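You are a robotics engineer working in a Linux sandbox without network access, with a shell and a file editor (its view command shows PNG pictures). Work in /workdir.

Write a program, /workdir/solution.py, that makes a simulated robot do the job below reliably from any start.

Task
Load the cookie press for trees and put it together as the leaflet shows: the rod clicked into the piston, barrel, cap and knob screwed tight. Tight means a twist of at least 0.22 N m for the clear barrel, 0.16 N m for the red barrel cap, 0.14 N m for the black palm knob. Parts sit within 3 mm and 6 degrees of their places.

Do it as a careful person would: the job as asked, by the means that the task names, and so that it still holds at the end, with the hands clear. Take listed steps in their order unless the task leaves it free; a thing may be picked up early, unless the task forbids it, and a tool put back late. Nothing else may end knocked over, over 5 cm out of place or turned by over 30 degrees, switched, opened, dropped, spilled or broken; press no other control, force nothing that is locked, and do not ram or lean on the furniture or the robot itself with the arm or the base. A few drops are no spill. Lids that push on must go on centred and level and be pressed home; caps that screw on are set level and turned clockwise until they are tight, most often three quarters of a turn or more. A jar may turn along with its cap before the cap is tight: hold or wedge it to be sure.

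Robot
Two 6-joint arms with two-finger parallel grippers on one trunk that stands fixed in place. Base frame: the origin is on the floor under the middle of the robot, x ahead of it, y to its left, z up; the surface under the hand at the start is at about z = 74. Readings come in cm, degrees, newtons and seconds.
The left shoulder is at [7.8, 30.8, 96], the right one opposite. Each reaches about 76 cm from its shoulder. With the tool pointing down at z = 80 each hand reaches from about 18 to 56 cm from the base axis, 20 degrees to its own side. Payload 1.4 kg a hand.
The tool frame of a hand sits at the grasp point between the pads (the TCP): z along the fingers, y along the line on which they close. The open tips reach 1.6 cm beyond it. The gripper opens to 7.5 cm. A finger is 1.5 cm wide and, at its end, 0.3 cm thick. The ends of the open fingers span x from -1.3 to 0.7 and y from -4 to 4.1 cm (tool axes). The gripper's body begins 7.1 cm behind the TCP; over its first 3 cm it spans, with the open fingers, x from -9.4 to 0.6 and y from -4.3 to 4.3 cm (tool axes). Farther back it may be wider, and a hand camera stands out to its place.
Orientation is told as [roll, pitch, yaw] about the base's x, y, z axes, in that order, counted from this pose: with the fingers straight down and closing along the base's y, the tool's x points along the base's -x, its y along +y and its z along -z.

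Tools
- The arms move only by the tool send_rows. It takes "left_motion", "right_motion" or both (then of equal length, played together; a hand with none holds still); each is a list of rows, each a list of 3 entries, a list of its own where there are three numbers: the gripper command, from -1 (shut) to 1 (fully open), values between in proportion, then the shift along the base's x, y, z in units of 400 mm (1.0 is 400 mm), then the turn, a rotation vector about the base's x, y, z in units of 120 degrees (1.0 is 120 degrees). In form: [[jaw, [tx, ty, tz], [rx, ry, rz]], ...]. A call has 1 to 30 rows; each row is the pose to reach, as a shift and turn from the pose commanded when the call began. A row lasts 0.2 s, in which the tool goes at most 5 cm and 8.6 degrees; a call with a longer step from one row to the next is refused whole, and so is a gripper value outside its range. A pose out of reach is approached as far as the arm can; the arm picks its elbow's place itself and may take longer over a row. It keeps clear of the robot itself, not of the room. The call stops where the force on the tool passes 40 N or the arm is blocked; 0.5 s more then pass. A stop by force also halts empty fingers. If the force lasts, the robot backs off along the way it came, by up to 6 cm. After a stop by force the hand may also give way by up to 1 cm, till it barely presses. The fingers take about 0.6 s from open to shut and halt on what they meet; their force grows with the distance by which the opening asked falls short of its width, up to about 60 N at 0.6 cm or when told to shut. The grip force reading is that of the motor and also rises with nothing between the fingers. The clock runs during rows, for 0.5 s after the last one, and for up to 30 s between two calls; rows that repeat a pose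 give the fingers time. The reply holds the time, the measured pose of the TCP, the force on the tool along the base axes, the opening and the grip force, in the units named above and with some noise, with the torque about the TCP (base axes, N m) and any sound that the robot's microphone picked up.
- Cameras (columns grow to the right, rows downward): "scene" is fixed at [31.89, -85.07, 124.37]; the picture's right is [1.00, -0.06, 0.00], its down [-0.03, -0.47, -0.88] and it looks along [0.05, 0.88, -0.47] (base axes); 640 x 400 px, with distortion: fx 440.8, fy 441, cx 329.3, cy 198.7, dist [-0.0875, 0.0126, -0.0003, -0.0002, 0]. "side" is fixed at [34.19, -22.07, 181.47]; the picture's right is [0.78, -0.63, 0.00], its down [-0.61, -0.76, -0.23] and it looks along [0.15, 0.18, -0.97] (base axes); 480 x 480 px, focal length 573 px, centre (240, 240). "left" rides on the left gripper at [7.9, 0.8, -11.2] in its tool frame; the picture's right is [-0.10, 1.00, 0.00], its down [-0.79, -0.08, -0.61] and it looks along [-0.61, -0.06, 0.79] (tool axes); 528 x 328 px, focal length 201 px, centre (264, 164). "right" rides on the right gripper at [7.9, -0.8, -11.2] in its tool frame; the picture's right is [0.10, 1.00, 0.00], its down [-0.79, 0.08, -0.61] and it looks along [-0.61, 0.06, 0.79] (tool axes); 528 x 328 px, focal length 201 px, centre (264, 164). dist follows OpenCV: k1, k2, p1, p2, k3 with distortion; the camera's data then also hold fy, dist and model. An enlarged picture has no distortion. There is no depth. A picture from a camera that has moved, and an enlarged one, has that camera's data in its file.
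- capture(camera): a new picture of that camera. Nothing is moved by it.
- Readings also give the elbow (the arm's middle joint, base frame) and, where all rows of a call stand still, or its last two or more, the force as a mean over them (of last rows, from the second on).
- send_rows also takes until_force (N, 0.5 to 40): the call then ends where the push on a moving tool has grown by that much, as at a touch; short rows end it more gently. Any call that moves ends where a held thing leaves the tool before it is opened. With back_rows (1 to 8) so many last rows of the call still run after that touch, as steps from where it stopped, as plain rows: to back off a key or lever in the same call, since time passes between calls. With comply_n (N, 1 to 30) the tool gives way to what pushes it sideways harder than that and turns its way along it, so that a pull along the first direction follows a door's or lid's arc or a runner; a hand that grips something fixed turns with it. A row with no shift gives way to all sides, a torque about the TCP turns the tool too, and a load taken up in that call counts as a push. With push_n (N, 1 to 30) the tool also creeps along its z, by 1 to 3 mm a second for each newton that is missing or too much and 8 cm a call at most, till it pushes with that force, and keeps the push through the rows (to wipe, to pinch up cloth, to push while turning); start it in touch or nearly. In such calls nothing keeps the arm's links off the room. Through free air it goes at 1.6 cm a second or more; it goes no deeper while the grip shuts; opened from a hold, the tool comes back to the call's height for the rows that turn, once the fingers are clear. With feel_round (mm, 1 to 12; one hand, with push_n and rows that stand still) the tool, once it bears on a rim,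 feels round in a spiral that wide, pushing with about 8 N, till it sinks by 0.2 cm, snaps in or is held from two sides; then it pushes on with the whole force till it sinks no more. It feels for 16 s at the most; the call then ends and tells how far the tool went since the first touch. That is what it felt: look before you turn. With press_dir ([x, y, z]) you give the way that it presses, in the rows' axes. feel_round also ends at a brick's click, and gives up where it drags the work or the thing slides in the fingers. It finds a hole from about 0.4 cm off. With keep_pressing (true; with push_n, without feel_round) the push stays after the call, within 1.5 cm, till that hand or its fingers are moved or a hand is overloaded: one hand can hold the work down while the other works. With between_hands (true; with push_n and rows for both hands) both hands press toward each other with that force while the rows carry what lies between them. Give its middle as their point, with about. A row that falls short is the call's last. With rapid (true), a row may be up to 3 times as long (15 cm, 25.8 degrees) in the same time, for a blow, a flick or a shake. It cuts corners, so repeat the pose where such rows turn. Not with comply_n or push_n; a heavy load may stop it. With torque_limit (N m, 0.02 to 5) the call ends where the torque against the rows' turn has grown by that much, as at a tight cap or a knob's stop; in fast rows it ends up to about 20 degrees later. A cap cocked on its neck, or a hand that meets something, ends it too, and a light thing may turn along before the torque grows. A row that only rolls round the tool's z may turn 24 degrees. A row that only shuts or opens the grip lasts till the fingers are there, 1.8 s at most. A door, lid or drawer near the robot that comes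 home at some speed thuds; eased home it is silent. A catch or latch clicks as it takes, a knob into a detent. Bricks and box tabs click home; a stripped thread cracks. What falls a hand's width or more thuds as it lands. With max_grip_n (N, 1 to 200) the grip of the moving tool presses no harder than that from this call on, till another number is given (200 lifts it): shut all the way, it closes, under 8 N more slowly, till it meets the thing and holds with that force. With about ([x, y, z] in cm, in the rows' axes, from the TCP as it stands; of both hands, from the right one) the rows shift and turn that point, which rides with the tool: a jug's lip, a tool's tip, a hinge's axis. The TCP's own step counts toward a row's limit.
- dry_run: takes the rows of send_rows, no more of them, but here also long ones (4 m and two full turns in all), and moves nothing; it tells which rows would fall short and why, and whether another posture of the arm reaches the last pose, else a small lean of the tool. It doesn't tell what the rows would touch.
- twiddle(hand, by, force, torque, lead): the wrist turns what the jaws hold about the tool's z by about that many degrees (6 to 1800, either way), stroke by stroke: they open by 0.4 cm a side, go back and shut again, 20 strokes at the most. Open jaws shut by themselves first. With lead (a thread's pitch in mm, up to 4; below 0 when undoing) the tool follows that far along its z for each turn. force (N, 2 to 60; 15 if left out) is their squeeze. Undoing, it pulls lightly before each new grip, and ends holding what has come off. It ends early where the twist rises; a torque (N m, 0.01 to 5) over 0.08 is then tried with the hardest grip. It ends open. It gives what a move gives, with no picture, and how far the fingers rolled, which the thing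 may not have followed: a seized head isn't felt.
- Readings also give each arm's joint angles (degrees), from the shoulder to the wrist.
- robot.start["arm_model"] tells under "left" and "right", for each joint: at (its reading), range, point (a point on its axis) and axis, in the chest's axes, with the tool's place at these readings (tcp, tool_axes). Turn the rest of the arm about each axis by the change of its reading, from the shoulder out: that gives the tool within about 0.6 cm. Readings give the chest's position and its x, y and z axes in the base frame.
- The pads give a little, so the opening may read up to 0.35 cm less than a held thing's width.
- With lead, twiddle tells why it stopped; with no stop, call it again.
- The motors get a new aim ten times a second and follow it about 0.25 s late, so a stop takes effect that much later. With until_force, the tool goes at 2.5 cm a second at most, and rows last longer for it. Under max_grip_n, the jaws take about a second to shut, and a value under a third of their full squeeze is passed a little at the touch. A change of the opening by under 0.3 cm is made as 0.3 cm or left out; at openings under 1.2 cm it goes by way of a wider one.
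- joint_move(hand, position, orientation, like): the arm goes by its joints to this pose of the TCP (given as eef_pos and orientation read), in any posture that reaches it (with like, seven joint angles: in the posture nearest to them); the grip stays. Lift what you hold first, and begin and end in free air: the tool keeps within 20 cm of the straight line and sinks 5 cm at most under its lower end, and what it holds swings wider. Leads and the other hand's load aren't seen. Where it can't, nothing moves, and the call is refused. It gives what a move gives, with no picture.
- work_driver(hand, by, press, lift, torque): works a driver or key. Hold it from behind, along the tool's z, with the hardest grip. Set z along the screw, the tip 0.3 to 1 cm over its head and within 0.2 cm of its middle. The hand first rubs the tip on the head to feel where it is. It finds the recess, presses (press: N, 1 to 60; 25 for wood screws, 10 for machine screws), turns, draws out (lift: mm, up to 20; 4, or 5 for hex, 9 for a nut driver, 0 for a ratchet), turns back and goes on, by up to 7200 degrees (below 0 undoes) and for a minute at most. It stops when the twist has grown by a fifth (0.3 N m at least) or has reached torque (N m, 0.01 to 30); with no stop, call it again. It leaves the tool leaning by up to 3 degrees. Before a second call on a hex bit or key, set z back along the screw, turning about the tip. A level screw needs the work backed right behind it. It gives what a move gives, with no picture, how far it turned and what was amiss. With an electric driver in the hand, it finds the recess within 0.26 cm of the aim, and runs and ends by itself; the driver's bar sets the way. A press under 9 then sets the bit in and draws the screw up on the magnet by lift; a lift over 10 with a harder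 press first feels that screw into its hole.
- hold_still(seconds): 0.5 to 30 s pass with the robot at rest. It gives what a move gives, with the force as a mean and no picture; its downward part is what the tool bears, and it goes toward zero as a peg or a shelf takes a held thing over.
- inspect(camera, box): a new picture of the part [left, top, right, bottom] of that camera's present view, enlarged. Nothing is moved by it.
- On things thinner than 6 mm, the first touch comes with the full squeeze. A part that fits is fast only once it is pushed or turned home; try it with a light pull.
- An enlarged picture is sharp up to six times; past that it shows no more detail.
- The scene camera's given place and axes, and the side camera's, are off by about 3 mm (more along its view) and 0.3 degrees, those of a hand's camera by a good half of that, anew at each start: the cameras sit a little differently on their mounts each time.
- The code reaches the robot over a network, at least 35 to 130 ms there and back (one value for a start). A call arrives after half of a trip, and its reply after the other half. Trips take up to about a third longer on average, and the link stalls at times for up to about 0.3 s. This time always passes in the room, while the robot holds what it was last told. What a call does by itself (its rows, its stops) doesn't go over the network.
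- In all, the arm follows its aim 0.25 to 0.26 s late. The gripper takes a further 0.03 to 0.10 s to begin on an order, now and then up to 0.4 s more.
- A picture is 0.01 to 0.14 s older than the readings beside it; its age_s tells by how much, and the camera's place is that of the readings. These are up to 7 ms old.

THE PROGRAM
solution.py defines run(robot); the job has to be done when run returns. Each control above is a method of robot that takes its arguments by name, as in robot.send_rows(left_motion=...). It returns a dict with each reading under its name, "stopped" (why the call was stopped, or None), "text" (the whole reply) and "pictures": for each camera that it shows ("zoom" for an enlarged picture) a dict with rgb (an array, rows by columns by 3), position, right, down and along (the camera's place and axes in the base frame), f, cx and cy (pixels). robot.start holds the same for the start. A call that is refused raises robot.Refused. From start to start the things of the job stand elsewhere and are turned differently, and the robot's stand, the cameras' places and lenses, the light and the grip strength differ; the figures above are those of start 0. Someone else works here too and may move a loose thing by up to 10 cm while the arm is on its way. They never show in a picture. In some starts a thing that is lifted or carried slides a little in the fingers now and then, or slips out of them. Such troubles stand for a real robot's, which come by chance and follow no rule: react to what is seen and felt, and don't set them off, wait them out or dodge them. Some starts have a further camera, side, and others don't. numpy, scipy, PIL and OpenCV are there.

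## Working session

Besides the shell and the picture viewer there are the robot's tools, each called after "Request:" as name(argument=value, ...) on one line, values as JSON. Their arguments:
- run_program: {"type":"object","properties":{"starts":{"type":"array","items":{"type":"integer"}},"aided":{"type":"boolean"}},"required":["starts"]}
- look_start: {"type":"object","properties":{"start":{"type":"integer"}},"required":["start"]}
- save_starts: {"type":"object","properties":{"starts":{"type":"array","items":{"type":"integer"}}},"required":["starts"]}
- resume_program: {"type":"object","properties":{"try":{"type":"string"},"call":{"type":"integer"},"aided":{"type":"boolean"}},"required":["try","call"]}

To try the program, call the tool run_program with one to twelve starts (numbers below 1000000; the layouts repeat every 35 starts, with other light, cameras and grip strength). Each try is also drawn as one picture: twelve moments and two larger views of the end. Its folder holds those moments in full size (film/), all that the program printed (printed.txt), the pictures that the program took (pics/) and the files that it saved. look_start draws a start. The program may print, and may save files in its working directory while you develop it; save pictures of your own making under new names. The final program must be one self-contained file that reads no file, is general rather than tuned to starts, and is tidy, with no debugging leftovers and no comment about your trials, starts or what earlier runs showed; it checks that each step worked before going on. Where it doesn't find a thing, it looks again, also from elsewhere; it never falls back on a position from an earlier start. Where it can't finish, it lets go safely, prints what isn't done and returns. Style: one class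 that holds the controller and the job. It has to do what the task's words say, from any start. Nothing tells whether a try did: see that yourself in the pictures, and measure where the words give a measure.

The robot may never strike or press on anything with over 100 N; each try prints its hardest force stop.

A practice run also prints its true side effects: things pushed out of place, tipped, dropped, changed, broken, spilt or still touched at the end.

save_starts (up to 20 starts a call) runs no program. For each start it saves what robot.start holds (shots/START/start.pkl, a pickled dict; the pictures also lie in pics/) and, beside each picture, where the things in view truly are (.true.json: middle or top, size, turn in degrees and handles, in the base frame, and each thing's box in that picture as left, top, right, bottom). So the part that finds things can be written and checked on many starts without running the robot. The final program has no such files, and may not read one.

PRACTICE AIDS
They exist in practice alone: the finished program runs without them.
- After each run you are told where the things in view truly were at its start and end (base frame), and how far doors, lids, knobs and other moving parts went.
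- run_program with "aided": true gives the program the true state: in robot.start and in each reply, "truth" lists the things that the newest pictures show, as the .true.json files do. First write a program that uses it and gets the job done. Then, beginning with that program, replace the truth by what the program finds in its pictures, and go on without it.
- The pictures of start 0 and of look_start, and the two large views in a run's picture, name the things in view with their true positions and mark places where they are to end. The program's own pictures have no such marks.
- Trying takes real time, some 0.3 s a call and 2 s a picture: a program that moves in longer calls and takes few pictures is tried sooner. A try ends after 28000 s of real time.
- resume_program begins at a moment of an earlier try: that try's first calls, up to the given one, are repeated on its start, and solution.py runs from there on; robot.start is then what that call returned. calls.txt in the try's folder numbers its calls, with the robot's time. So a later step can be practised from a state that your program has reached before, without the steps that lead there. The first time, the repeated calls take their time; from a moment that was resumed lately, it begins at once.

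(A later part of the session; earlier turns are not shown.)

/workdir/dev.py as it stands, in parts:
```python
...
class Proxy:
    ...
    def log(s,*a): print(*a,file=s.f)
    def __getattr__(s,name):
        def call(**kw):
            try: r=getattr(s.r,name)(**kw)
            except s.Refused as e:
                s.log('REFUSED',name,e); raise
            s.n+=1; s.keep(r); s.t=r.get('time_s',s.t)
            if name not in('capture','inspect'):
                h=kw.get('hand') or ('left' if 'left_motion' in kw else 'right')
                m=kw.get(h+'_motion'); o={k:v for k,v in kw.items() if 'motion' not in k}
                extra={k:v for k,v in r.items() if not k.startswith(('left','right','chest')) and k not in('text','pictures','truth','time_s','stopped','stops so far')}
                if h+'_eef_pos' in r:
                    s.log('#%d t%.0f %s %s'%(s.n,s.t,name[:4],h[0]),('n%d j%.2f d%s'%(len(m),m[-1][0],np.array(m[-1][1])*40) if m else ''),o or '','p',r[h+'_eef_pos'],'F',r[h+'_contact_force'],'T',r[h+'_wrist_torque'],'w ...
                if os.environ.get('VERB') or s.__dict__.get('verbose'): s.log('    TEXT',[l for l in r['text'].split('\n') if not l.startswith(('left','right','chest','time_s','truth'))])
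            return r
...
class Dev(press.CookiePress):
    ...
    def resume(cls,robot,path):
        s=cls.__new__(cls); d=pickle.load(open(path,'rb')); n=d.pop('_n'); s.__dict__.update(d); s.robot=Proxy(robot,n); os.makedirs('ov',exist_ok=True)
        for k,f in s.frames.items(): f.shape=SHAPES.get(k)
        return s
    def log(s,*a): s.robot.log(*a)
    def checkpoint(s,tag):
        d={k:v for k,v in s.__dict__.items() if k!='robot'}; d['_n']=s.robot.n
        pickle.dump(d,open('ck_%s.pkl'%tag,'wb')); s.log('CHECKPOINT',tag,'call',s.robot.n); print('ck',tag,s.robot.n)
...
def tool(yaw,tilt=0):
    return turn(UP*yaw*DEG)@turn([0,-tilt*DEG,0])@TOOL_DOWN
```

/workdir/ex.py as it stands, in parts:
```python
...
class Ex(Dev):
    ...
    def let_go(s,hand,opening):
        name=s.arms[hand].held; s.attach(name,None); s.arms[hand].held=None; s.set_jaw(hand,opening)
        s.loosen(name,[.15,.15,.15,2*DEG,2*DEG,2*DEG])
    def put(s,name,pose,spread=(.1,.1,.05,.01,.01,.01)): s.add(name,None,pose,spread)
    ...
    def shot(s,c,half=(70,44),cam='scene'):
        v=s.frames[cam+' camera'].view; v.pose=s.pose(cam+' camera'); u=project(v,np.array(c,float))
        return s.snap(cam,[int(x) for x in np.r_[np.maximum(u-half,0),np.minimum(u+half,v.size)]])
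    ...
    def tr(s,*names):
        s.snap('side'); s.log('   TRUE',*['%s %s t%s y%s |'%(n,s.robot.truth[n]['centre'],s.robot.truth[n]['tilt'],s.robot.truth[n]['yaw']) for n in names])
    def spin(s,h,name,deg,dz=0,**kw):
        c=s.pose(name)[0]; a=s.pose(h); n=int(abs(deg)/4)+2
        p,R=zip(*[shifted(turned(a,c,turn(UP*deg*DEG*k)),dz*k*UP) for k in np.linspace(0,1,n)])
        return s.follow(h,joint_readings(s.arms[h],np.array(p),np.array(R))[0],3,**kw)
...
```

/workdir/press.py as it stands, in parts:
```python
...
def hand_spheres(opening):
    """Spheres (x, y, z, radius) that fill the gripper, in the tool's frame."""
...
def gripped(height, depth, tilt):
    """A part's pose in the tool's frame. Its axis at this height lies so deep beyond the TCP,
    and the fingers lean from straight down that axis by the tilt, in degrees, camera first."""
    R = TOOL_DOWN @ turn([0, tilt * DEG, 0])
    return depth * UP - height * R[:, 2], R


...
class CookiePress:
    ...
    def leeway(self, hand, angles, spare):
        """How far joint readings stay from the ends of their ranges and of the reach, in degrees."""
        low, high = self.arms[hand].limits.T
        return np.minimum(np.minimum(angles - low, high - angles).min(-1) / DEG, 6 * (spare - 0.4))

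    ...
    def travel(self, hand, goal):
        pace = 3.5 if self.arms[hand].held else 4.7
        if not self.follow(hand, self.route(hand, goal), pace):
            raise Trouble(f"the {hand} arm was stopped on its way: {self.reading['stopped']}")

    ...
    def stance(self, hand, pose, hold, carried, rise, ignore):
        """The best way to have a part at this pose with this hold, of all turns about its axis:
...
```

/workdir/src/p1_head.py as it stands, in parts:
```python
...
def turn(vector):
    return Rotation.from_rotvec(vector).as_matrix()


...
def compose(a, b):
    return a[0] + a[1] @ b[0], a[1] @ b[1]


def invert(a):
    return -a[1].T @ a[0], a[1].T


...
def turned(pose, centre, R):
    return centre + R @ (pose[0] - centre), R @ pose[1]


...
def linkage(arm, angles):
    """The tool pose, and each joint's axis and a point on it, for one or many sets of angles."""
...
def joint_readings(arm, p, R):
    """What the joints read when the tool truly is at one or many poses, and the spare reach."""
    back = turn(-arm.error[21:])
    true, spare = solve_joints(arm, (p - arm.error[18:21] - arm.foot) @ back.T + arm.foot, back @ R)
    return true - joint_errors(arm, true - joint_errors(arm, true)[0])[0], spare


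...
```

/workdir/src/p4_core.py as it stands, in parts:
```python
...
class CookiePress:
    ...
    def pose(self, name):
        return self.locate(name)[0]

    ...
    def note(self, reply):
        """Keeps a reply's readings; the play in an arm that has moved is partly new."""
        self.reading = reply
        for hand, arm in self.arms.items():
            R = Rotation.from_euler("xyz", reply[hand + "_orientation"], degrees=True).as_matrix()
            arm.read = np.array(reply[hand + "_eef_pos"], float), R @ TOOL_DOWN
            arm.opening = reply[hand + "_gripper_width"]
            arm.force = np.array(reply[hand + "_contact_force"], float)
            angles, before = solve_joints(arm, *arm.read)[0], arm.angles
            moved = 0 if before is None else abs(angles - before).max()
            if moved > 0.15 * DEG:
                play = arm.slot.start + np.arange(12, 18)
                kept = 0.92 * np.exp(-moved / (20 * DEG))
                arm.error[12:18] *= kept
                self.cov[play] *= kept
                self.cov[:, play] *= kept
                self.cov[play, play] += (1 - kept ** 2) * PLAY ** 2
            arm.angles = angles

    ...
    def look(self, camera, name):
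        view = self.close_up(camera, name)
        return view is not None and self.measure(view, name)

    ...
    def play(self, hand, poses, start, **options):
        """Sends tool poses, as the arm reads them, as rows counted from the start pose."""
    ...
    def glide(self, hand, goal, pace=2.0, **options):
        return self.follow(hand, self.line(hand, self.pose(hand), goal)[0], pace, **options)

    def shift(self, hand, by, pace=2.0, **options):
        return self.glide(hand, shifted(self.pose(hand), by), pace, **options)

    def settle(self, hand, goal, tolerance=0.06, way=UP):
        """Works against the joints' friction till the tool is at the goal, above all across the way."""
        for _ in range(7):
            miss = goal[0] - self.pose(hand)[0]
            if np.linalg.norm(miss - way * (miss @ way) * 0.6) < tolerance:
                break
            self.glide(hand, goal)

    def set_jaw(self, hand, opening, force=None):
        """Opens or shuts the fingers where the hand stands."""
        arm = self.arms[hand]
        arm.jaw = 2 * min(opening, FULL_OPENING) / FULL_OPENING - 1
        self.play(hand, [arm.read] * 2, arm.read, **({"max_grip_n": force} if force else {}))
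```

View /workdir/start0/pics/000_scene.png

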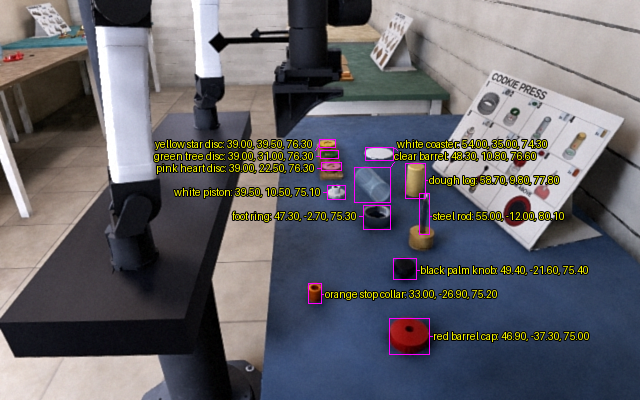

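```bash
cd /workdir && ./lg runs/015_start0 1 210 | tail -n 90; ls runs/015_start0 runs/015_start0/film
```

```text
#158 t162 send l n10 j-1.00 d[ 0.49 -2.27  0.01]  p [30.88, -3.35, 85.26] F [-0.6, -1.5, 21.2] T [0.0, -0.06, 0.03] w 5.04 g 60.4  
   TRUE barrel [30.5, -3.7, 80.8] t0 y165.0 | ring [30.5, -3.7, 75.3] t0 y-5.0 |
#160 t164 send l n10 j-1.00 d[-1.68 -0.44 -0.07]  p [30.77, -3.68, 85.12] F [-1.5, 0.8, 20.4] T [-0.29, -0.32, 0.02] w 5.04 g 60.3  
   TRUE barrel [30.6, -3.8, 80.7] t1 y106.0 | ring [30.5, -3.7, 75.3] t1 y-5.0 |
#162 t167 send l n10 j-1.00 d[-2.1   2.07 -0.07]  p [30.48, -3.54, 84.91] F [-1.8, 3.5, 20.0] T [-0.42, -0.3, 0.04] w 5.04 g 60.5  
   TRUE barrel [30.6, -3.8, 80.7] t1 y46.0 | ring [30.6, -3.7, 75.3] t1 y-6.0 |
#164 t168 send l n5 j-1.00 d[ 3.47 -2.61  5.85]  p [30.62, -3.6, 85.19] F [-0.7, -0.3, 0.7] T [-0.06, 0.0, 0.04] w 5.04 g 60.0  
#165 t170 send l n2 j0.71 d[0. 0. 0.]  p [30.69, -3.55, 85.25] F [-0.7, 0.4, -0.7] T [-0.01, 0.0, 0.01] w 6.45 g 0.0  
#166 t175 send l n23 j0.71 d[-0.28  0.29  0.29]  p [30.54, -3.31, 85.41] F [-0.9, 1.6, 0.6] T [0.02, 0.03, -0.07] w 6.45 g 0.1  
#167 t176 send l n3 j0.71 d[-0.06 -0.04 -0.05]  p [30.42, -3.36, 85.5] F [2.3, -2.8, -0.8] T [0.0, 0.05, -0.03] w 6.45 g 0.0  
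  @168 left  barrel sup 0.74 sur 3 barrel c[30.49 -3.67 80.83] tilt 0.3 true [30.6, -3.6, 80.7] tilt 0 yaw 45.0
#169 t177 send l n2 j0.71 d[ 0.34  0.29 -0.13]  p [30.71, -3.17, 85.4] F [1.2, -1.3, 1.2] T [-0.03, 0.0, 0.04] w 6.45 g 0.1  
#170 t179 send l n2 j-1.00 d[0. 0. 0.] {'max_grip_n': 60} p [30.63, -3.11, 85.41] F [-0.8, 0.8, 0.4] T [-0.02, -0.02, -0.04] w 5.04 g 60.1  
CHECKPOINT s3 call 170
#171 t181 send l n5 j-1.00 d[-0.15  2.81 -5.93]  p [30.76, -2.99, 85.14] F [-2.1, 1.1, 20.1] T [-0.43, -0.15, 0.03] w 5.04 g 60.1  
#172 t183 send l n10 j-1.00 d[ 0.45 -2.08  0.04]  p [30.81, -3.2, 85.18] F [-3.6, 4.8, 20.0] T [-0.51, -0.13, 0.06] w 5.04 g 59.6  
   TRUE barrel [30.6, -3.6, 80.7] t0 y-14.0 | ring [30.6, -3.6, 75.3] t0 y-6.0 |
#174 t186 send l n10 j-1.00 d[-1.56 -0.31 -0.07]  p [30.74, -3.4, 85.05] F [-1.5, 2.6, 19.4] T [-0.34, -0.29, 0.07] w 5.04 g 60.2  
   TRUE barrel [30.6, -3.6, 80.6] t0 y-74.0 | ring [30.6, -3.6, 75.3] t0 y-6.0 |
#176 t189 send l n10 j-1.00 d[-1.95  2.01 -0.11]  p [30.64, -3.26, 84.83] F [-2.1, 2.9, 19.7] T [-0.39, -0.19, -0.01] w 5.04 g 60.5  
   TRUE barrel [30.6, -3.6, 80.6] t0 y-134.0 | ring [30.6, -3.5, 75.3] t0 y-7.0 |
#178 t190 send l n5 j-1.00 d[ 3.55 -2.66  5.83]  p [30.91, -3.3, 85.16] F [-0.3, -0.2, 0.0] T [-0.01, 0.03, 0.0] w 5.04 g 60.1  
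#179 t192 send l n2 j0.71 d[0. 0. 0.]  p [31.02, -3.36, 85.16] F [0.4, -1.1, -0.3] T [0.04, 0.04, 0.05] w 6.45 g 0.1  
#180 t197 send l n23 j0.71 d[-0.68  0.37  0.3 ]  p [30.32, -2.92, 85.28] F [2.3, -2.0, 0.4] T [0.02, 0.02, -0.05] w 6.45 g 0.0  
#181 t198 send l n3 j0.71 d[-0.07 -0.1  -0.04]  p [30.23, -3.03, 85.28] F [-1.5, 0.8, 0.1] T [0.05, -0.01, 0.0] w 6.45 g 0.0  
  @182 left  barrel sup 0.61 sur 4 barrel c[30.6  -3.47 80.81] tilt 0.7 true [30.7, -3.3, 80.6] tilt 0 yaw -134.0
#183 t199 send l n2 j0.71 d[0.42 0.23 0.02]  p [30.65, -2.77, 85.3] F [-2.1, 0.9, -0.3] T [0.02, -0.03, 0.0] w 6.45 g 0.0  
#184 t200 send l n2 j-1.00 d[0. 0. 0.] {'max_grip_n': 60} p [30.72, -2.73, 85.31] F [-0.1, -0.8, -0.5] T [0.02, -0.02, 0.0] w 5.04 g 60.0  
CHECKPOINT s4 call 184
#185 t202 send l n5 j-1.00 d[-0.11  2.72 -5.87]  p [30.77, -2.65, 85.03] F [-2.1, -0.2, 19.3] T [-0.15, -0.04, 0.02] w 5.04 g 59.9  
#186 t205 send l n10 j-1.00 d[ 0.43 -2.19  0.01]  p [31.05, -2.82, 85.11] F [-2.9, 1.7, 19.0] T [-0.12, -0.36, -0.03] w 5.04 g 60.2  
   TRUE barrel [30.8, -3.3, 80.6] t1 y166.0 | ring [30.7, -3.2, 75.3] t1 y-7.0 |
#188 t207 send l n10 j-1.00 d[-1.7  -0.37 -0.08]  p [30.9, -3.2, 84.98] F [-0.3, 0.3, 19.9] T [-0.28, -0.3, -0.01] w 5.04 g 59.2  
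   TRUE barrel [30.8, -3.3, 80.6] t1 y106.0 | ring [30.7, -3.2, 75.3] t1 y-8.0 |
#190 t210 send l n10 j-1.00 d[-2.08  2.07 -0.08]  p [30.67, -3.21, 84.78] F [-0.1, -0.3, 20.0] T [-0.45, -0.06, 0.08] w 5.04 g 60.1  
   TRUE barrel [30.8, -3.3, 80.5] t1 y47.0 | ring [30.7, -3.2, 75.3] t1 y-9.0 |
#192 t212 send l n5 j-1.00 d[ 3.49 -2.67  5.75]  p [30.74, -3.17, 85.04] F [-0.4, 2.0, 0.5] T [-0.04, 0.0, 0.0] w 5.04 g 60.3  
#193 t213 send l n2 j0.71 d[0. 0. 0.]  p [30.72, -3.17, 85.06] F [-1.0, 0.6, -1.3] T [-0.04, 0.02, 0.0] w 6.45 g 0.0  
#194 t218 send l n23 j0.71 d[-0.09  0.66  0.27]  p [30.63, -2.65, 85.42] F [2.6, -2.3, -1.1] T [-0.06, 0.04, -0.03] w 6.45 g 0.2  
#195 t219 send l n3 j0.71 d[-0.12 -0.01 -0.05]  p [30.66, -2.6, 85.34] F [0.9, -1.3, 0.3] T [0.01, 0.0, 0.03] w 6.45 g 0.1  
  @196 left  barrel sup 0.66 sur 4 barrel c[30.54 -3.19 80.7 ] tilt 0.7 true [30.6, -3.1, 80.5] tilt 0 yaw 46.0
#197 t220 send l n2 j0.71 d[-0.11  0.1  -0.09]  p [30.49, -2.45, 85.19] F [1.2, -1.1, 0.0] T [-0.02, 0.0, -0.02] w 6.45 g 0.0  
#198 t222 send l n2 j-1.00 d[0. 0. 0.] {'max_grip_n': 60} p [30.44, -2.44, 85.22] F [0.3, -1.3, -0.1] T [0.03, 0.04, 0.0] w 5.04 g 60.2  
CHECKPOINT s5 call 198
#199 t224 send l n5 j-1.00 d[-0.11  2.72 -5.78]  p [30.51, -2.34, 84.94] F [-0.2, -0.6, 20.0] T [0.22, 0.25, -0.03] w 5.04 g 59.4  
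#200 t226 send l n10 j-1.00 d[ 0.55 -2.04  0.01]  p [31.34, -2.21, 85.0] F [-0.3, 1.6, 19.0] T [-0.24, -0.12, 0.12] w 5.04 g 59.5  
   TRUE barrel [31.4, -2.6, 80.5] t0 y-12.0 | ring [31.4, -2.6, 75.3] t0 y-54.0 |
#202 t229 send l n10 j-1.00 d[-1.51 -0.4  -0.11]  p [31.4, -3.08, 84.87] F [1.9, -1.3, 20.0] T [0.22, 0.22, 0.1] w 5.04 g 59.8  
   TRUE barrel [31.4, -3.4, 80.5] t0 y-73.0 | ring [31.4, -3.4, 75.3] t0 y-113.0 |
#204 t232 send l n10 j-1.00 d[-2.01  1.88 -0.12]  p [30.64, -3.33, 84.7] F [0.9, -0.8, 21.7] T [0.12, 0.16, 0.18] w 5.04 g 59.5  
   TRUE barrel [30.6, -3.7, 80.5] t0 y-133.0 | ring [30.6, -3.7, 75.3] t0 y-172.0 |
#206 t233 send l n5 j-1.00 d[ 3.51 -2.67  5.71]  p [30.72, -2.95, 85.02] F [-2.6, 3.8, 0.4] T [-0.04, 0.0, 0.01] w 5.04 g 60.1  
#207 t234 send l n2 j0.71 d[0. 0. 0.]  p [30.73, -3.0, 85.03] F [-0.2, 1.1, 0.2] T [0.0, 0.02, 0.04] w 6.45 g 0.2  
#208 t240 send l n23 j0.71 d[-0.62  0.82  0.27]  p [30.18, -2.2, 85.18] F [3.7, -4.0, -0.9] T [-0.03, 0.07, -0.04] w 6.45 g 0.0  
#209 t241 send l n3 j0.71 d[-0.14 -0.09 -0.04]  p [30.08, -2.19, 85.13] F [-1.7, 2.6, -1.9] T [-0.05, -0.02, 0.0] w 6.45 g 0.1  
  @210 left  barrel sup 0.73 sur 2 barrel c[30.25 -3.02 80.66] tilt 0.3 true [30.4, -2.9, 80.5] tilt 0 yaw -134.0
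#211 t242 send l n2 j0.71 d[ 0.44 -0.15  0.05]  p [30.48, -2.53, 85.48] F [-0.9, 0.1, 0.1] T [-0.03, 0.01, -0.01] w 6.45 g 0.1  
#212 t243 send l n2 j0.71 d[-0.03  0.12 -0.3 ]  p [30.46, -2.45, 85.25] F [1.2, -0.5, 0.9] T [0.03, -0.02, -0.03] w 6.45 g 0.1  
#213 t244 send l n2 j-1.00 d[0. 0. 0.] {'max_grip_n': 60} p [30.47, -2.43, 85.25] F [-1.5, 0.1, -0.1] T [-0.02, 0.01, -0.01] w 5.04 g 60.1  
CHECKPOINT s6 call 213
#214 t246 send l n5 j-1.00 d[-0.19  2.78 -5.76]  p [30.55, -2.33, 85.03] F [-0.1, 1.1, 21.0] T [-0.15, 0.0, 0.03] w 5.04 g 59.6  
#215 t248 send l n10 j-1.00 d[ 0.37 -2.07  0.04]  p [30.87, -2.4, 85.07] F [-0.4, -0.1, 21.0] T [0.37, -0.13, 0.24] w 5.04 g 59.8  
   TRUE barrel [30.6, -2.7, 80.5] t0 y168.0 | ring [30.6, -2.7, 75.3] t0 y129.0 |
#217 t251 send l n10 j-1.00 d[-1.61 -0.29 -0.06]  p [30.53, -3.04, 84.95] F [-0.2, 0.4, 21.8] T [0.18, 0.3, 0.02] w 5.04 g 59.7  
   TRUE barrel [30.5, -3.1, 80.5] t0 y108.0 | ring [30.5, -3.1, 75.3] t0 y69.0 |
#219 t254 send l n10 j-1.00 d[-1.94  2.02 -0.09]  p [30.09, -2.57, 84.7] F [-0.5, -0.7, 22.5] T [0.13, 0.0, 0.15] w 5.04 g 59.2  
   TRUE barrel [30.2, -2.8, 80.5] t0 y48.0 | ring [30.2, -2.8, 75.3] t0 y10.0 |
#221 t255 send l n5 j-1.00 d[ 3.49 -2.65  5.62]  p [30.58, -2.6, 85.03] F [-1.0, 2.9, 0.9] T [-0.06, 0.05, 0.0] w 5.04 g 59.9  
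#222 t256 send l n2 j0.71 d[0. 0. 0.]  p [30.73, -2.47, 84.96] F [0.5, -0.1, -1.4] T [-0.01, 0.05, 0.05] w 6.42 g 0.0  
#223 t262 send l n23 j0.71 d[-0.42 -0.08  0.34]  p [30.27, -2.53, 85.01] F [4.0, -3.9, -0.3] T [0.01, 0.01, -0.06] w 6.42 g 0.0  
#224 t263 send l n3 j0.71 d[-0.   -0.06 -0.04]  p [30.22, -2.6, 84.97] F [-1.6, 1.5, -1.3] T [0.0, 0.01, -0.03] w 6.42 g 0.0  
  @225 left  barrel sup 0.62 sur 5 barrel c[30.49 -2.77 80.71] tilt 0.5 true [30.6, -2.6, 80.5] tilt 0 yaw 48.0
#226 t264 send l n2 j0.71 d[0.34 0.53 0.25]  p [30.63, -2.16, 85.15] F [1.3, -2.4, -1.0] T [0.0, -0.01, 0.04] w 6.42 g 0.1  
#227 t265 send l n2 j-1.00 d[0. 0. 0.] {'max_grip_n': 60} p [30.58, -2.07, 85.13] F [3.4, -3.7, 0.7] T [0.05, 0.02, -0.02] w 5.04 g 60.2  
CHECKPOINT s7 call 227
#228 t267 send l n5 j-1.00 d[-0.15  2.72 -5.72]  p [30.57, -2.01, 84.84] F [-2.1, 1.3, 19.5] T [-0.12, 0.23, -0.15] w 5.04 g 59.9  
#229 t270 send l n10 j-1.00 d[ 0.42 -2.07  0.02]  p [31.44, -2.12, 84.93] F [2.6, -1.4, 20.6] T [0.05, 0.09, 0.23] w 5.02 g 59.6  
   TRUE barrel [31.4, -2.5, 80.5] t0 y-10.0 | ring [31.4, -2.5, 75.3] t0 y-48.0 |
#231 t272 send l n10 j-1.00 d[-1.61 -0.32 -0.08]  p [31.17, -2.71, 84.8] F [1.4, -0.8, 20.1] T [-0.14, 0.08, 0.16] w 5.02 g 59.3  
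   TRUE barrel [31.1, -2.9, 80.5] t0 y-69.0 | ring [31.1, -2.9, 75.3] t0 y-108.0 |
#233 t275 send l n10 j-1.00 d[-1.99  1.99 -0.1 ]  p [30.56, -2.58, 84.6] F [-0.4, -1.7, 19.9] T [-0.31, -0.12, 0.22] w 5.02 g 59.1  
   TRUE barrel [30.6, -2.9, 80.5] t0 y-129.0 | ring [30.6, -2.9, 75.3] t0 y-168.0 |
#235 t277 send l n5 j-1.00 d[ 3.51 -2.63  5.59]  p [30.72, -2.37, 84.96] F [1.7, -2.2, 0.2] T [-0.05, 0.02, 0.01] w 5.02 g 59.2  
#236 t278 send l n2 j0.71 d[0. 0. 0.]  p [30.74, -2.4, 84.94] F [0.3, 0.3, -1.1] T [-0.03, 0.03, 0.02] w 6.42 g 0.1  
#237 t283 send l n23 j0.71 d[-0.28  0.52  0.29]  p [30.47, -1.9, 85.12] F [-2.9, 3.2, 0.1] T [-0.04, -0.02, 0.02] w 6.42 g 0.1  
#238 t284 send l n3 j0.71 d[-0.1  -0.04 -0.05]  p [30.43, -2.02, 85.21] F [2.6, -4.5, -1.3] T [-0.09, -0.06, 0.04] w 6.42 g 0.1  
  @239 left  barrel sup 0.71 sur 2 barrel c[30.44 -2.51 80.69] tilt 0.3 true [30.5, -2.4, 80.5] tilt 0 yaw -131.0
#240 t285 send l n2 j0.71 d[0.24 0.2  0.01]  p [30.53, -1.79, 85.11] F [-1.6, 0.7, -0.4] T [-0.03, 0.04, 0.07] w 6.42 g 0.2  
#241 t287 send l n2 j-1.00 d[0. 0. 0.] {'max_grip_n': 60} p [30.58, -1.78, 85.2] F [0.7, -1.1, -1.3] T [-0.01, 0.02, -0.01] w 5.02 g 59.5  
CHECKPOINT s8 call 241
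runs/015_start0:
calls.txt
ck_s0.pkl
ck_s1.pkl
ck_s2.pkl
ck_s3.pkl
ck_s4.pkl
ck_s5.pkl
ck_s6.pkl
ck_s7.pkl
ck_s8.pkl
film
film.png
log.txt
ov
pics
printed.txt
solution.py

runs/015_start0/film:
00_91s.png
01_104s.png
02_117s.png
03_124s.png
04_140s.png
05_157s.png
06_176s.png
07_197s.png
08_219s.png
09_232s.png
10_262s.png
11_287s.png
```

```bash
cd /workdir
cat > t2.py <<'E'
from ex import *
class R0: start={}; Refused=Exception
os.chdir('/tmp')
s=Ex.resume(R0,'/workdir/runs/015_start0/ck_s6.pkl')
for h,a in s.arms.items(): print(h,a.limits.T/DEG,a.foot,a.tcp,a.upper,a.fore,a.drop,a.shoulder,a.angles/DEG)
h='right'; arm=s.arms[h]
for site in ([30,0],[34,0],[38,0]):
 for name,ht,z,tilts in (('ring',1.3,7,(60,70,80,-70,-80,-90)),('barrel',5.5,1.5,(55,68)),('rod',7.5,9.9,(70,90,-90))):
  for tilt in tilts:
    hold=gripped(ht,.3,tilt); grip=invert(hold)
    spins=turn(np.outer(np.arange(0,360,15)*DEG,UP)); P=np.r_[site,74+z]
    p,R=P+spins@grip[0],spins@grip[1]
    a,sp=joint_readings(arm,p,R); lw=s.leeway(h,a,sp)
    az=np.arctan2(R[:,1,2],R[:,0,2])/DEG
    o=np.argsort(az)
    print(site,name,tilt,' '.join('%d:%d'%(az[i],lw[i]) for i in o if lw[i]>2))
E
python3 t2.py
```

```text
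left [[-173.    -87.99  -11.77  -74.24  -88.   -118.  ]
 [ 148.    118.01  161.23  101.76   88.    118.  ]] [ 5.98 30.   96.01] [ 4.41 -0.   16.62] 26.400691278828283 25.223887487855627 7.402750133901342 1.9972230721679542 [-46.84  39.44  67.3   74.8   -1.16 -64.81]
right [[-148.    -88.02  -11.73  -74.26  -88.   -118.01]
 [ 173.    117.98  161.27  101.74   88.    117.99]] [  5.98 -30.    96.01] [ 4.4   0.   16.64] 26.40169880897819 25.227867527795524 7.3916242659023155 2.0039211561336434 [-21.01  -2.77  88.31  93.6    0.85  -3.01]
[30, 0] ring 60 -30:9 -14:28 0:34 14:32 29:25 45:21 59:22 75:25 89:33 105:31 119:26 135:3
[30, 0] ring 70 -15:18 0:24 15:27 29:19 45:11 59:11 75:19 89:27 105:21 119:16
[30, 0] ring 80 -15:8 0:16 15:6 89:7 105:13 119:6
[30, 0] ring -70 -29:15 -15:19 120:17 135:12
[30, 0] ring -80 -15:9 120:7
[30, 0] ring -90 
[30, 0] barrel 55 -30:14 -14:34 0:39 14:35 29:28 45:25 59:25 75:29 89:36 105:36 119:31 135:8
[30, 0] barrel 68 -15:20 0:26 15:27 29:20 45:12 59:12 75:20 89:28 105:23 119:18
[30, 0] rod 70 -15:18 0:24 15:32 29:24 45:20 59:20 75:24 89:32 105:21 119:16
[30, 0] rod 90 0:5 105:4
[30, 0] rod -90 
[34, 0] ring 60 -30:19 -14:30 0:38 14:36 29:30 45:27 59:28 75:33 89:39 105:29 119:25
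[34, 0] ring 70 -30:8 -15:19 0:29 15:30 29:19 45:15 59:17 75:26 89:32 105:19 119:16
[34, 0] ring 80 -15:9 0:22 15:5 89:17 105:10
[34, 0] ring -70 -29:21 -15:18 104:8 120:17
[34, 0] ring -80 -29:3 -15:8 120:8
[34, 0] ring -90 
[34, 0] barrel 55 -30:23 -14:35 0:42 14:39 29:33 45:31 59:32 75:36 89:44 105:35 119:28 135:3
[34, 0] barrel 68 -30:11 -15:21 0:31 15:31 29:21 45:16 59:18 75:28 89:33 105:21 119:18
[34, 0] rod 70 -30:8 -15:19 0:29 15:34 29:28 45:25 59:26 75:32 89:32 105:19 119:16
[34, 0] rod 90 -15:2 0:6 89:3 105:5
[34, 0] rod -90 
[38, 0] ring 60 -45:2 -30:28 -14:32 0:41 14:41 29:36 45:34 59:36 75:42 89:37 105:28 119:20
[38, 0] ring 70 -30:18 -15:22 0:34 15:31 29:22 45:19 59:23 75:33 89:29 105:18 119:10
[38, 0] ring 80 -30:4 -15:13 0:22 15:6 75:8 89:23 105:9
[38, 0] ring -70 -29:19 -15:3 104:14 120:18
[38, 0] ring -80 -29:10 120:4
[38, 0] ring -90 
[38, 0] barrel 55 -45:7 -30:32 -14:37 0:46 14:44 29:39 45:38 59:40 75:45 89:41 105:33 119:23
[38, 0] barrel 68 -30:20 -15:24 0:35 15:33 29:23 45:20 59:24 75:35 89:31 105:20 119:12
[38, 0] rod 70 -30:18 -15:22 0:34 15:38 29:33 45:31 59:34 75:40 89:29 105:18 119:10
[38, 0] rod 90 -15:7 0:8 15:3 75:3 89:8 105:3
[38, 0] rod -90 
```

```bash
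cd /workdir && cat > solution.py <<'E'
import sys; sys.path.insert(0,'/workdir')
from ex import *
def run(robot):
    s=Ex.resume(robot,'/workdir/runs/015_start0/ck_s6.pkl'); h='left'; b='right'; arm=s.arms[h]
    s.let_go(h,6.4); s.spin(h,'barrel',45); s.put('barrel',(s.pose('barrel')[0],np.eye(3)),[.2]*3+[.01]*3); s.look(h,'barrel')
    s.settle(h,(s.pose('barrel')[0]+9*UP,tool(65)),.15); s.hold(h,'barrel',0,60)
    s.add('ring','barrel',(-1.5*UP,np.eye(3)),[.02,.02,.05,.003,.003,.003]); s.add('disc','ring',(1.2*UP,np.eye(3)),[.02,.02,.02,.003,.003,.003])
    s.shift(h,9*UP); s.look(h,'barrel'); s.look('scene','ring')
    hold=gripped(1.3,.3,75)
    m,g=s.stance(b,s.pose('ring'),hold,hand_spheres(7.5),0,('ring','barrel','disc')); s.log('STANCE',m)
    goal=lambda back=0: compose(compose(s.pose('ring'),g),(-back*UP,np.eye(3)))
    s.set_jaw(b,7.5); s.travel(b,goal(6)); s.look(b,'ring'); s.look(b,'barrel'); s.glide(b,goal(2)); s.look(b,'ring'); s.look(b,'barrel'); s.glide(b,goal(),1); s.settle(b,goal(),.15)
    s.shot(s.pose('barrel')[0]+5*UP,(140,88))
    s.set_jaw(b,0,60); s.tr('barrel','ring'); s.checkpoint('held')
    s.robot.verbose=True
    c=s.pose('barrel')[0]; a=s.pose(h)
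    p,R=zip(*[turned(a,c,turn(UP*-k*DEG)) for k in range(0,91)])
    path=joint_readings(arm,np.array(p),np.array(R))[0]
    for k in range(0,88,4):
        ch=linkage(arm,path[k:k+5]); s.play(h,list(zip(ch.p[1:],ch.R[1:]))+[(ch.p[-1],ch.R[-1])]*2,(ch.p[0],ch.R[0])); r=s.reading
        s.log('   LAG',(path[k+4]-arm.angles)/DEG,'B T',r[b+'_wrist_torque'],'F',r[b+'_contact_force']); s.tr('barrel','ring')
E
```

```text
(no output)
```

Request:
resume_program(try="015_start0", call=213, aided=true)

```text
start 0: the program ran to its end; ended at 305 s after 61 calls; force stops 0; side effects: cp foot is still touched; cp barrel is still touched; picture: runs/016_start0/film.png
truly, at the start (base frame, cm): foot ring middle [47.3, -2.7, 75.3], turned -17.0 degrees; green tree disc middle [39.0, 31.0, 76.3], turned -90.0 degrees; dough log middle [58.7, 9.8, 77.8], turned 96.0 degrees; white piston middle [39.5, 10.5, 75.1], turned 33.0 degrees; orange stop collar middle [33.0, -26.9, 75.2], turned 61.0 degrees; clear barrel middle [48.3, 10.8, 76.6], turned 106.0 degrees; steel rod middle [55.0, -12.0, 80.1], turned -90.0 degrees; red barrel cap middle [46.9, -37.3, 75.0], turned -166.0 degrees; black palm knob middle [49.4, -21.6, 75.4], turned 46.0 degrees; yellow star disc middle [39.0, 39.5, 76.3], turned -90.0 degrees; pink heart disc middle [39.0, 22.5, 76.3], turned -90.0 degrees; white coaster middle [54.0, 35.0, 74.3], turned -90.0 degrees
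truly, at the end (base frame, cm): foot ring middle [31.9, -4.0, 83.9], turned 135.0 degrees; green tree disc middle [31.9, -4.1, 84.0], turned -3.0 degrees; dough log middle [58.7, 9.8, 77.8], turned 96.0 degrees; white piston middle [39.5, 10.5, 75.1], turned 33.0 degrees; orange stop collar middle [33.0, -26.9, 75.2], turned 61.0 degrees; clear barrel middle [31.9, -3.9, 89.1], turned 160.0 degrees; steel rod middle [55.0, -12.0, 80.1], turned -90.0 degrees; red barrel cap middle [46.9, -37.3, 75.0], turned -166.0 degrees; black palm knob middle [49.4, -21.6, 75.4], turned 46.0 degrees; pink heart disc middle [39.0, 22.5, 76.3], turned -90.0 degrees; yellow star disc middle [39.0, 39.5, 76.3], turned -90.0 degrees
ck held 230
```

```bash
cd /workdir && ./lg runs/016_start0 1 230 | cut -c1-230; ls runs/016_start0/pics
```

```text
#214 t245 send l n2 j0.71 d[0. 0. 0.]  p [30.48, -2.4, 85.13] F [0.1, -0.5, 0.5] T [-0.01, 0.02, 0.0] w 6.42 g 0.1  
#215 t248 send l n8 j0.71 d[-0.14 -0.07 -0.17]  p [30.45, -2.29, 84.72] F [1.3, -0.1, -0.7] T [0.02, 0.02, -0.02] w 6.42 g 0.0  
  @216 left  barrel sup 0.74 sur 1 barrel c[30.21 -3.11 80.67] tilt 0.4 true [30.4, -2.9, 80.5] tilt 0 yaw -134.0
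#217 t249 send l n2 j0.71 d[-0.25 -0.19  0.29]  p [30.28, -2.47, 85.01] F [0.7, -0.6, 0.0] T [-0.02, -0.02, 0.0] w 6.42 g 0.0  
#218 t250 send l n2 j-1.00 d[0. 0. 0.] {'max_grip_n': 60} p [30.22, -2.43, 85.08] F [-0.1, 1.0, -0.5] T [-0.07, -0.02, -0.04] w 5.04 g 59.5  
#219 t252 send l n7 j-1.00 d[-0.01  0.13  9.02]  p [30.07, -2.19, 93.58] F [4.3, -3.8, -0.4] T [-0.01, -0.02, -0.05] w 5.04 g 59.5  
  @220 left  barrel sup 0.71 sur 1 barrel c[30.01 -3.01 89.09] tilt 0.8 true [30.1, -2.8, 88.9] tilt 1 yaw -134.0
STANCE 3.599340960008497
#221 t254 send r n2 j1.00 d[0. 0. 0.]  p [26.39, -37.8, 100.25] F [-0.3, 0.0, -1.2] T [0.01, -0.01, 0.0] w 7.46 g 0.1  
#222 t258 send r n19 j1.00 d[  3.45  29.3  -14.48]  p [29.78, -8.23, 85.76] F [-1.7, -0.9, 1.2] T [0.06, 0.06, 0.03] w 7.46 g 0.0  
  @223 right ring sup 0.75 sur 5 ring c[30.07 -2.86 83.9 ] tilt 0.8 true [30.1, -2.7, 83.8] tilt 1 yaw -173.0
  @224 right barrel sup 0.82 sur 16 barrel c[30.1  -2.83 89.06] tilt 0.7 true [30.1, -2.8, 88.9] tilt 1 yaw -134.0
#225 t260 send r n4 j1.00 d[ 0.26  3.72 -1.12]  p [30.05, -4.66, 84.62] F [0.0, -0.7, -0.2] T [-0.01, 0.02, 0.02] w 7.46 g 0.0  
  @226 right ring sup 0.62 sur 15 ring c[30.   -2.73 83.83] tilt 1.0 true [30.1, -2.8, 83.8] tilt 1 yaw -173.0
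#227 t262 send r n4 j1.00 d[-0.18  2.13 -0.42]  p [29.87, -2.54, 84.25] F [-1.1, 0.2, 0.9] T [0.03, -0.01, 0.01] w 7.46 g 0.0  
#229 t263 send r n2 j-1.00 d[0. 0. 0.] {'max_grip_n': 60} p [29.94, -2.51, 84.21] F [0.2, -0.3, -0.1] T [0.07, -0.04, 0.0] w 5.9 g 60.1  
   TRUE barrel [30.1, -2.8, 89.0] t1 y-134.0 | ring [30.0, -2.8, 83.8] t1 y-173.0 |
CHECKPOINT held call 230
#231 t265 send l n6 j-1.00 d[ 0.   -0.    0.02]  p [30.31, -2.19, 93.63] F [-0.7, 0.2, -2.6] T [0.01, 0.02, 0.38] w 5.04 g 60.1  
    TEXT []
   LAG [-0.2   0.18 -0.2   0.17  0.04  2.5 ] B T [-0.04, -0.01, -0.3] F [-0.1, -0.9, 0.8]
   TRUE barrel [30.4, -2.8, 89.0] t1 y-135.0 | ring [30.3, -2.7, 83.8] t1 y-174.0 |
#233 t267 send l n6 j-1.00 d[ 0.   -0.    0.01]  p [30.48, -2.28, 93.63] F [-0.9, 1.6, -3.0] T [0.03, 0.14, 0.59] w 5.04 g 59.7  
    TEXT []
   LAG [-0.21 -0.09  0.21 -0.09 -0.09  4.  ] B T [-0.03, -0.05, -0.51] F [-0.4, 0.2, 0.6]
   TRUE barrel [30.6, -2.9, 89.0] t1 y-137.0 | ring [30.5, -2.8, 83.8] t1 y-175.0 |
#235 t269 send l n6 j-1.00 d[ 0.   -0.    0.01]  p [30.8, -2.31, 93.6] F [0.3, 0.4, -2.5] T [0.0, 0.14, 0.75] w 5.04 g 59.8  
    TEXT []
   LAG [-0.62 -0.21  0.25  0.26  0.15  4.57] B T [-0.01, -0.08, -0.66] F [0.4, 0.0, 1.0]
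   TRUE barrel [30.9, -2.9, 89.0] t0 y-140.0 | ring [30.9, -2.9, 83.8] t0 y-176.0 |
#237 t271 send l n6 j-1.00 d[ 0.   -0.    0.01]  p [30.97, -2.32, 93.62] F [-0.7, 0.9, -3.0] T [-0.02, 0.12, 0.93] w 5.04 g 59.6  
    TEXT []
   LAG [-0.73 -0.16  0.23  0.3  -0.02  5.88] B T [0.04, -0.13, -0.86] F [-0.4, -0.3, 1.2]
   TRUE barrel [31.1, -2.9, 89.0] t0 y-142.0 | ring [31.1, -2.9, 83.8] t0 y-176.0 |
#239 t273 send l n6 j-1.00 d[ 0.   -0.    0.01]  p [31.22, -2.33, 93.56] F [-0.8, 1.3, -3.3] T [-0.03, 0.07, 1.07] w 5.04 g 59.8  
    TEXT []
   LAG [-0.9  -0.54  0.71  0.08 -0.27  6.72] B T [0.0, -0.04, -0.98] F [-1.5, 0.8, 0.7]
   TRUE barrel [31.3, -3.0, 88.9] t1 y-145.0 | ring [31.3, -3.0, 83.7] t1 y-177.0 |
#241 t275 send l n6 j-1.00 d[ 0.   -0.    0.01]  p [31.29, -2.22, 93.57] F [-1.0, 1.7, -4.3] T [0.02, -0.1, 0.91] w 4.97 g 57.0  
    TEXT []
   LAG [-0.9  -0.39  0.57  0.35 -0.81  5.53] B T [-0.01, 0.02, -0.87] F [-0.5, 0.4, 1.6]
   TRUE barrel [31.4, -3.0, 88.9] t1 y-145.0 | ring [31.3, -3.1, 83.7] t1 y-178.0 |
#243 t276 send l n6 j-1.00 d[ 0.   -0.    0.01]  p [31.38, -2.3, 93.54] F [1.1, 0.2, -2.4] T [-0.03, 0.05, 1.15] w 4.97 g 56.7  
    TEXT []
   LAG [-1.08 -0.31  0.33  0.55 -0.53  7.15] B T [0.07, -0.01, -1.16] F [0.5, 0.4, 0.7]
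   TRUE barrel [31.5, -3.0, 88.9] t1 y-146.0 | ring [31.4, -3.1, 83.7] t1 y-178.0 |
#245 t278 send l n6 j-1.00 d[ 0.   -0.    0.01]  p [31.51, -2.39, 93.53] F [0.0, -0.3, -2.6] T [-0.04, -0.01, 1.36] w 4.97 g 56.0  
    TEXT []
   LAG [-1.18 -0.24  0.19  0.84 -0.54  8.25] B T [0.11, -0.02, -1.25] F [-0.8, 0.6, 0.4]
   TRUE barrel [31.6, -3.1, 88.8] t1 y-149.0 | ring [31.6, -3.2, 83.6] t1 y-179.0 |
#247 t280 send l n6 j-1.00 d[ 0.   -0.    0.01]  p [31.63, -2.45, 93.49] F [0.0, 1.7, -3.7] T [-0.03, -0.04, 1.41] w 4.97 g 56.4  
    TEXT []
   LAG [-1.3  -0.34  0.24  1.   -0.55  8.73] B T [0.09, 0.06, -1.28] F [-0.6, -0.1, 1.6]
   TRUE barrel [31.7, -3.2, 88.8] t2 y-151.0 | ring [31.7, -3.3, 83.6] t2 y179.0 |
#249 t282 send l n6 j-1.00 d[ 0.   -0.    0.01]  p [31.82, -2.51, 93.47] F [0.1, 1.2, -3.2] T [-0.06, -0.05, 1.59] w 4.97 g 56.6  
    TEXT []
   LAG [-1.55 -0.5   0.42  1.07 -0.44  9.57] B T [0.12, -0.02, -1.48] F [-0.4, 0.1, 1.8]
   TRUE barrel [31.9, -3.3, 88.7] t2 y-154.0 | ring [31.8, -3.4, 83.6] t2 y178.0 |
#251 t284 send l n6 j-1.00 d[ 0.   -0.    0.01]  p [32.01, -2.58, 93.42] F [-1.3, 1.1, -3.8] T [0.0, -0.02, 1.78] w 4.97 g 56.3  
    TEXT []
   LAG [-1.7  -0.59  0.49  1.26 -0.6  10.73] B T [0.02, 0.01, -1.64] F [-1.3, 0.7, 1.8]
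   TRUE barrel [32.1, -3.4, 88.7] t2 y-156.0 | ring [32.1, -3.5, 83.5] t2 y177.0 |
#253 t286 send l n6 j-1.00 d[ 0.   -0.    0.01]  p [32.08, -2.63, 93.42] F [-0.3, 0.7, -4.6] T [0.02, -0.02, 1.65] w 4.97 g 56.2  
    TEXT []
   LAG [-1.81 -0.71  0.68  1.4  -0.55 10.22] B T [0.0, 0.01, -1.61] F [-1.1, 0.9, 1.6]
   TRUE barrel [32.2, -3.4, 88.7] t2 y-160.0 | ring [32.1, -3.6, 83.5] t2 y173.0 |
#255 t288 send l n6 j-1.00 d[ 0.   -0.    0.01]  p [31.55, -2.85, 93.49] F [-0.7, 0.6, -3.7] T [-0.06, -0.09, 1.13] w 4.97 g 55.9  
    TEXT []
   LAG [-1.15 -0.6   0.61  1.64 -0.2   7.08] B T [-0.03, 0.1, -1.13] F [-0.1, 0.3, 1.7]
   TRUE barrel [31.6, -3.7, 88.8] t2 y-168.0 | ring [31.5, -3.8, 83.6] t2 y166.0 |
#257 t290 send l n6 j-1.00 d[ 0.   -0.    0.01]  p [31.52, -3.01, 93.56] F [-1.7, 1.2, -3.4] T [-0.45, -0.24, 1.13] w 4.97 g 56.3  
    TEXT []
   LAG [-1.07 -0.69  0.9   1.77  0.05  6.36] B T [0.56, 0.17, -1.12] F [-0.5, -0.3, 1.9]
   TRUE barrel [31.5, -3.9, 88.8] t2 y-173.0 | ring [31.4, -4.1, 83.6] t2 y161.0 |
#259 t291 send l n6 j-1.00 d[ 0.   -0.    0.01]  p [31.71, -3.11, 93.74] F [-1.5, 3.1, -4.3] T [-0.6, -0.12, 1.46] w 4.97 g 55.8  
    TEXT []
   LAG [-1.34 -0.58  1.16  1.66  0.05  8.5 ] B T [0.74, 0.15, -1.4] F [-0.3, -1.5, 1.0]
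   TRUE barrel [31.8, -4.0, 89.0] t2 y-175.0 | ring [31.7, -4.2, 83.8] t2 y160.0 |
#261 t293 send l n6 j-1.00 d[ 0.   -0.    0.01]  p [31.96, -3.11, 93.82] F [1.5, 2.9, -3.7] T [-0.88, -0.09, 1.73] w 4.97 g 55.6  
    TEXT []
   LAG [-1.91 -0.31  0.86  2.12  0.55  9.73] B T [1.15, 0.03, -1.66] F [-1.1, -1.6, 1.8]
   TRUE barrel [32.0, -4.0, 89.1] t3 y-177.0 | ring [31.9, -4.3, 83.9] t3 y158.0 |
#263 t295 send l n6 j-1.00 d[ 0. -0.  0.]  p [32.29, -3.2, 93.96] F [0.5, 3.6, -2.9] T [-1.05, -0.04, 2.02] w 4.97 g 56.0  
    TEXT []
   LAG [-2.4  -0.53  1.53  2.    0.81 11.15] B T [1.41, -0.04, -1.87] F [-1.3, -2.0, 1.4]
   TRUE barrel [32.3, -4.1, 89.2] t3 y-179.0 | ring [32.3, -4.4, 84.0] t3 y156.0 |
#265 t297 send l n6 j-1.00 d[ 0. -0.  0.]  p [32.54, -3.07, 94.1] F [3.7, 2.8, -2.2] T [-1.16, 0.1, 1.87] w 4.97 g 56.1  
    TEXT []
   LAG [-2.79 -0.41  1.71  2.21  0.87 10.06] B T [1.51, -0.23, -1.8] F [-1.5, -3.2, 0.0]
   TRUE barrel [32.6, -4.0, 89.4] t3 y177.0 | ring [32.6, -4.3, 84.2] t3 y152.0 |
#267 t299 send l n6 j-1.00 d[ 0. -0.  0.]  p [32.61, -2.84, 94.22] F [1.9, 4.6, -2.3] T [-1.11, 0.0, 1.56] w 4.97 g 56.1  
    TEXT []
   LAG [-3.04 -0.52  2.19  1.77  0.91  8.51] B T [1.45, -0.2, -1.55] F [-2.0, -2.6, -0.1]
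   TRUE barrel [32.7, -3.7, 89.5] t3 y171.0 | ring [32.6, -4.0, 84.3] t3 y146.0 |
#269 t301 send l n6 j-1.00 d[ 0. -0.  0.]  p [31.87, -2.97, 93.82] F [0.1, 1.1, -2.9] T [-0.09, -0.14, 1.12] w 4.97 g 56.4  
    TEXT []
   LAG [-1.71 -1.08  2.27  1.28  0.03  6.42] B T [0.06, 0.04, -1.16] F [-0.9, -0.2, 0.6]
   TRUE barrel [31.8, -3.7, 89.0] t1 y164.0 | ring [31.8, -3.8, 83.8] t1 y139.0 |
#271 t303 send l n6 j-1.00 d[ 0. -0.  0.]  p [31.92, -3.06, 93.87] F [-0.5, 4.0, -4.4] T [-0.52, -0.13, 1.39] w 4.97 g 56.0  
    TEXT []
   LAG [-1.88 -1.34  2.83  0.94  0.14  7.85] B T [0.68, -0.02, -1.34] F [-1.7, -0.6, 0.0]
   TRUE barrel [31.9, -3.8, 89.1] t1 y161.0 | ring [31.8, -3.9, 83.9] t1 y137.0 |
#273 t304 send l n6 j-1.00 d[ 0. -0. -0.]  p [31.97, -3.09, 93.92] F [1.4, 2.6, -3.4] T [-0.55, 0.06, 1.64] w 4.97 g 56.1  
    TEXT []
   LAG [-2.19 -0.98  2.34  1.36  0.38  9.64] B T [0.76, -0.11, -1.58] F [-2.4, -0.9, 0.8]
   TRUE barrel [31.9, -3.9, 89.1] t2 y160.0 | ring [31.9, -4.0, 83.9] t2 y135.0 |
254_zoom.json
254_zoom.png
258_zoom.json
258_zoom.png
262_zoom.json
262_zoom.png
263_zoom.json
263_zoom.png
265_zoom.json
265_zoom.png
267_zoom.json
267_zoom.png
269_side.json
269_side.png
271_side.json
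271_side.png
273_side.json
273_side.png
275_side.json
275_side.png
277_side.json
277_side.png
280_side.json
280_side.png
282_side.json
282_side.png
284_side.json
284_side.png
286_side.json
286_side.png
288_side.json
288_side.png
290_side.json
290_side.png
292_side.json
292_side.png
294_side.json
294_side.png
297_side.json
297_side.png
299_side.json
299_side.png
301_side.json
301_side.png
303_side.json
303_side.png
305_side.json
305_side.png
307_side.json
307_side.png
309_side.json
309_side.png
311_side.json
311_side.png
313_side.json
313_side.png
316_side.json
316_side.png
```

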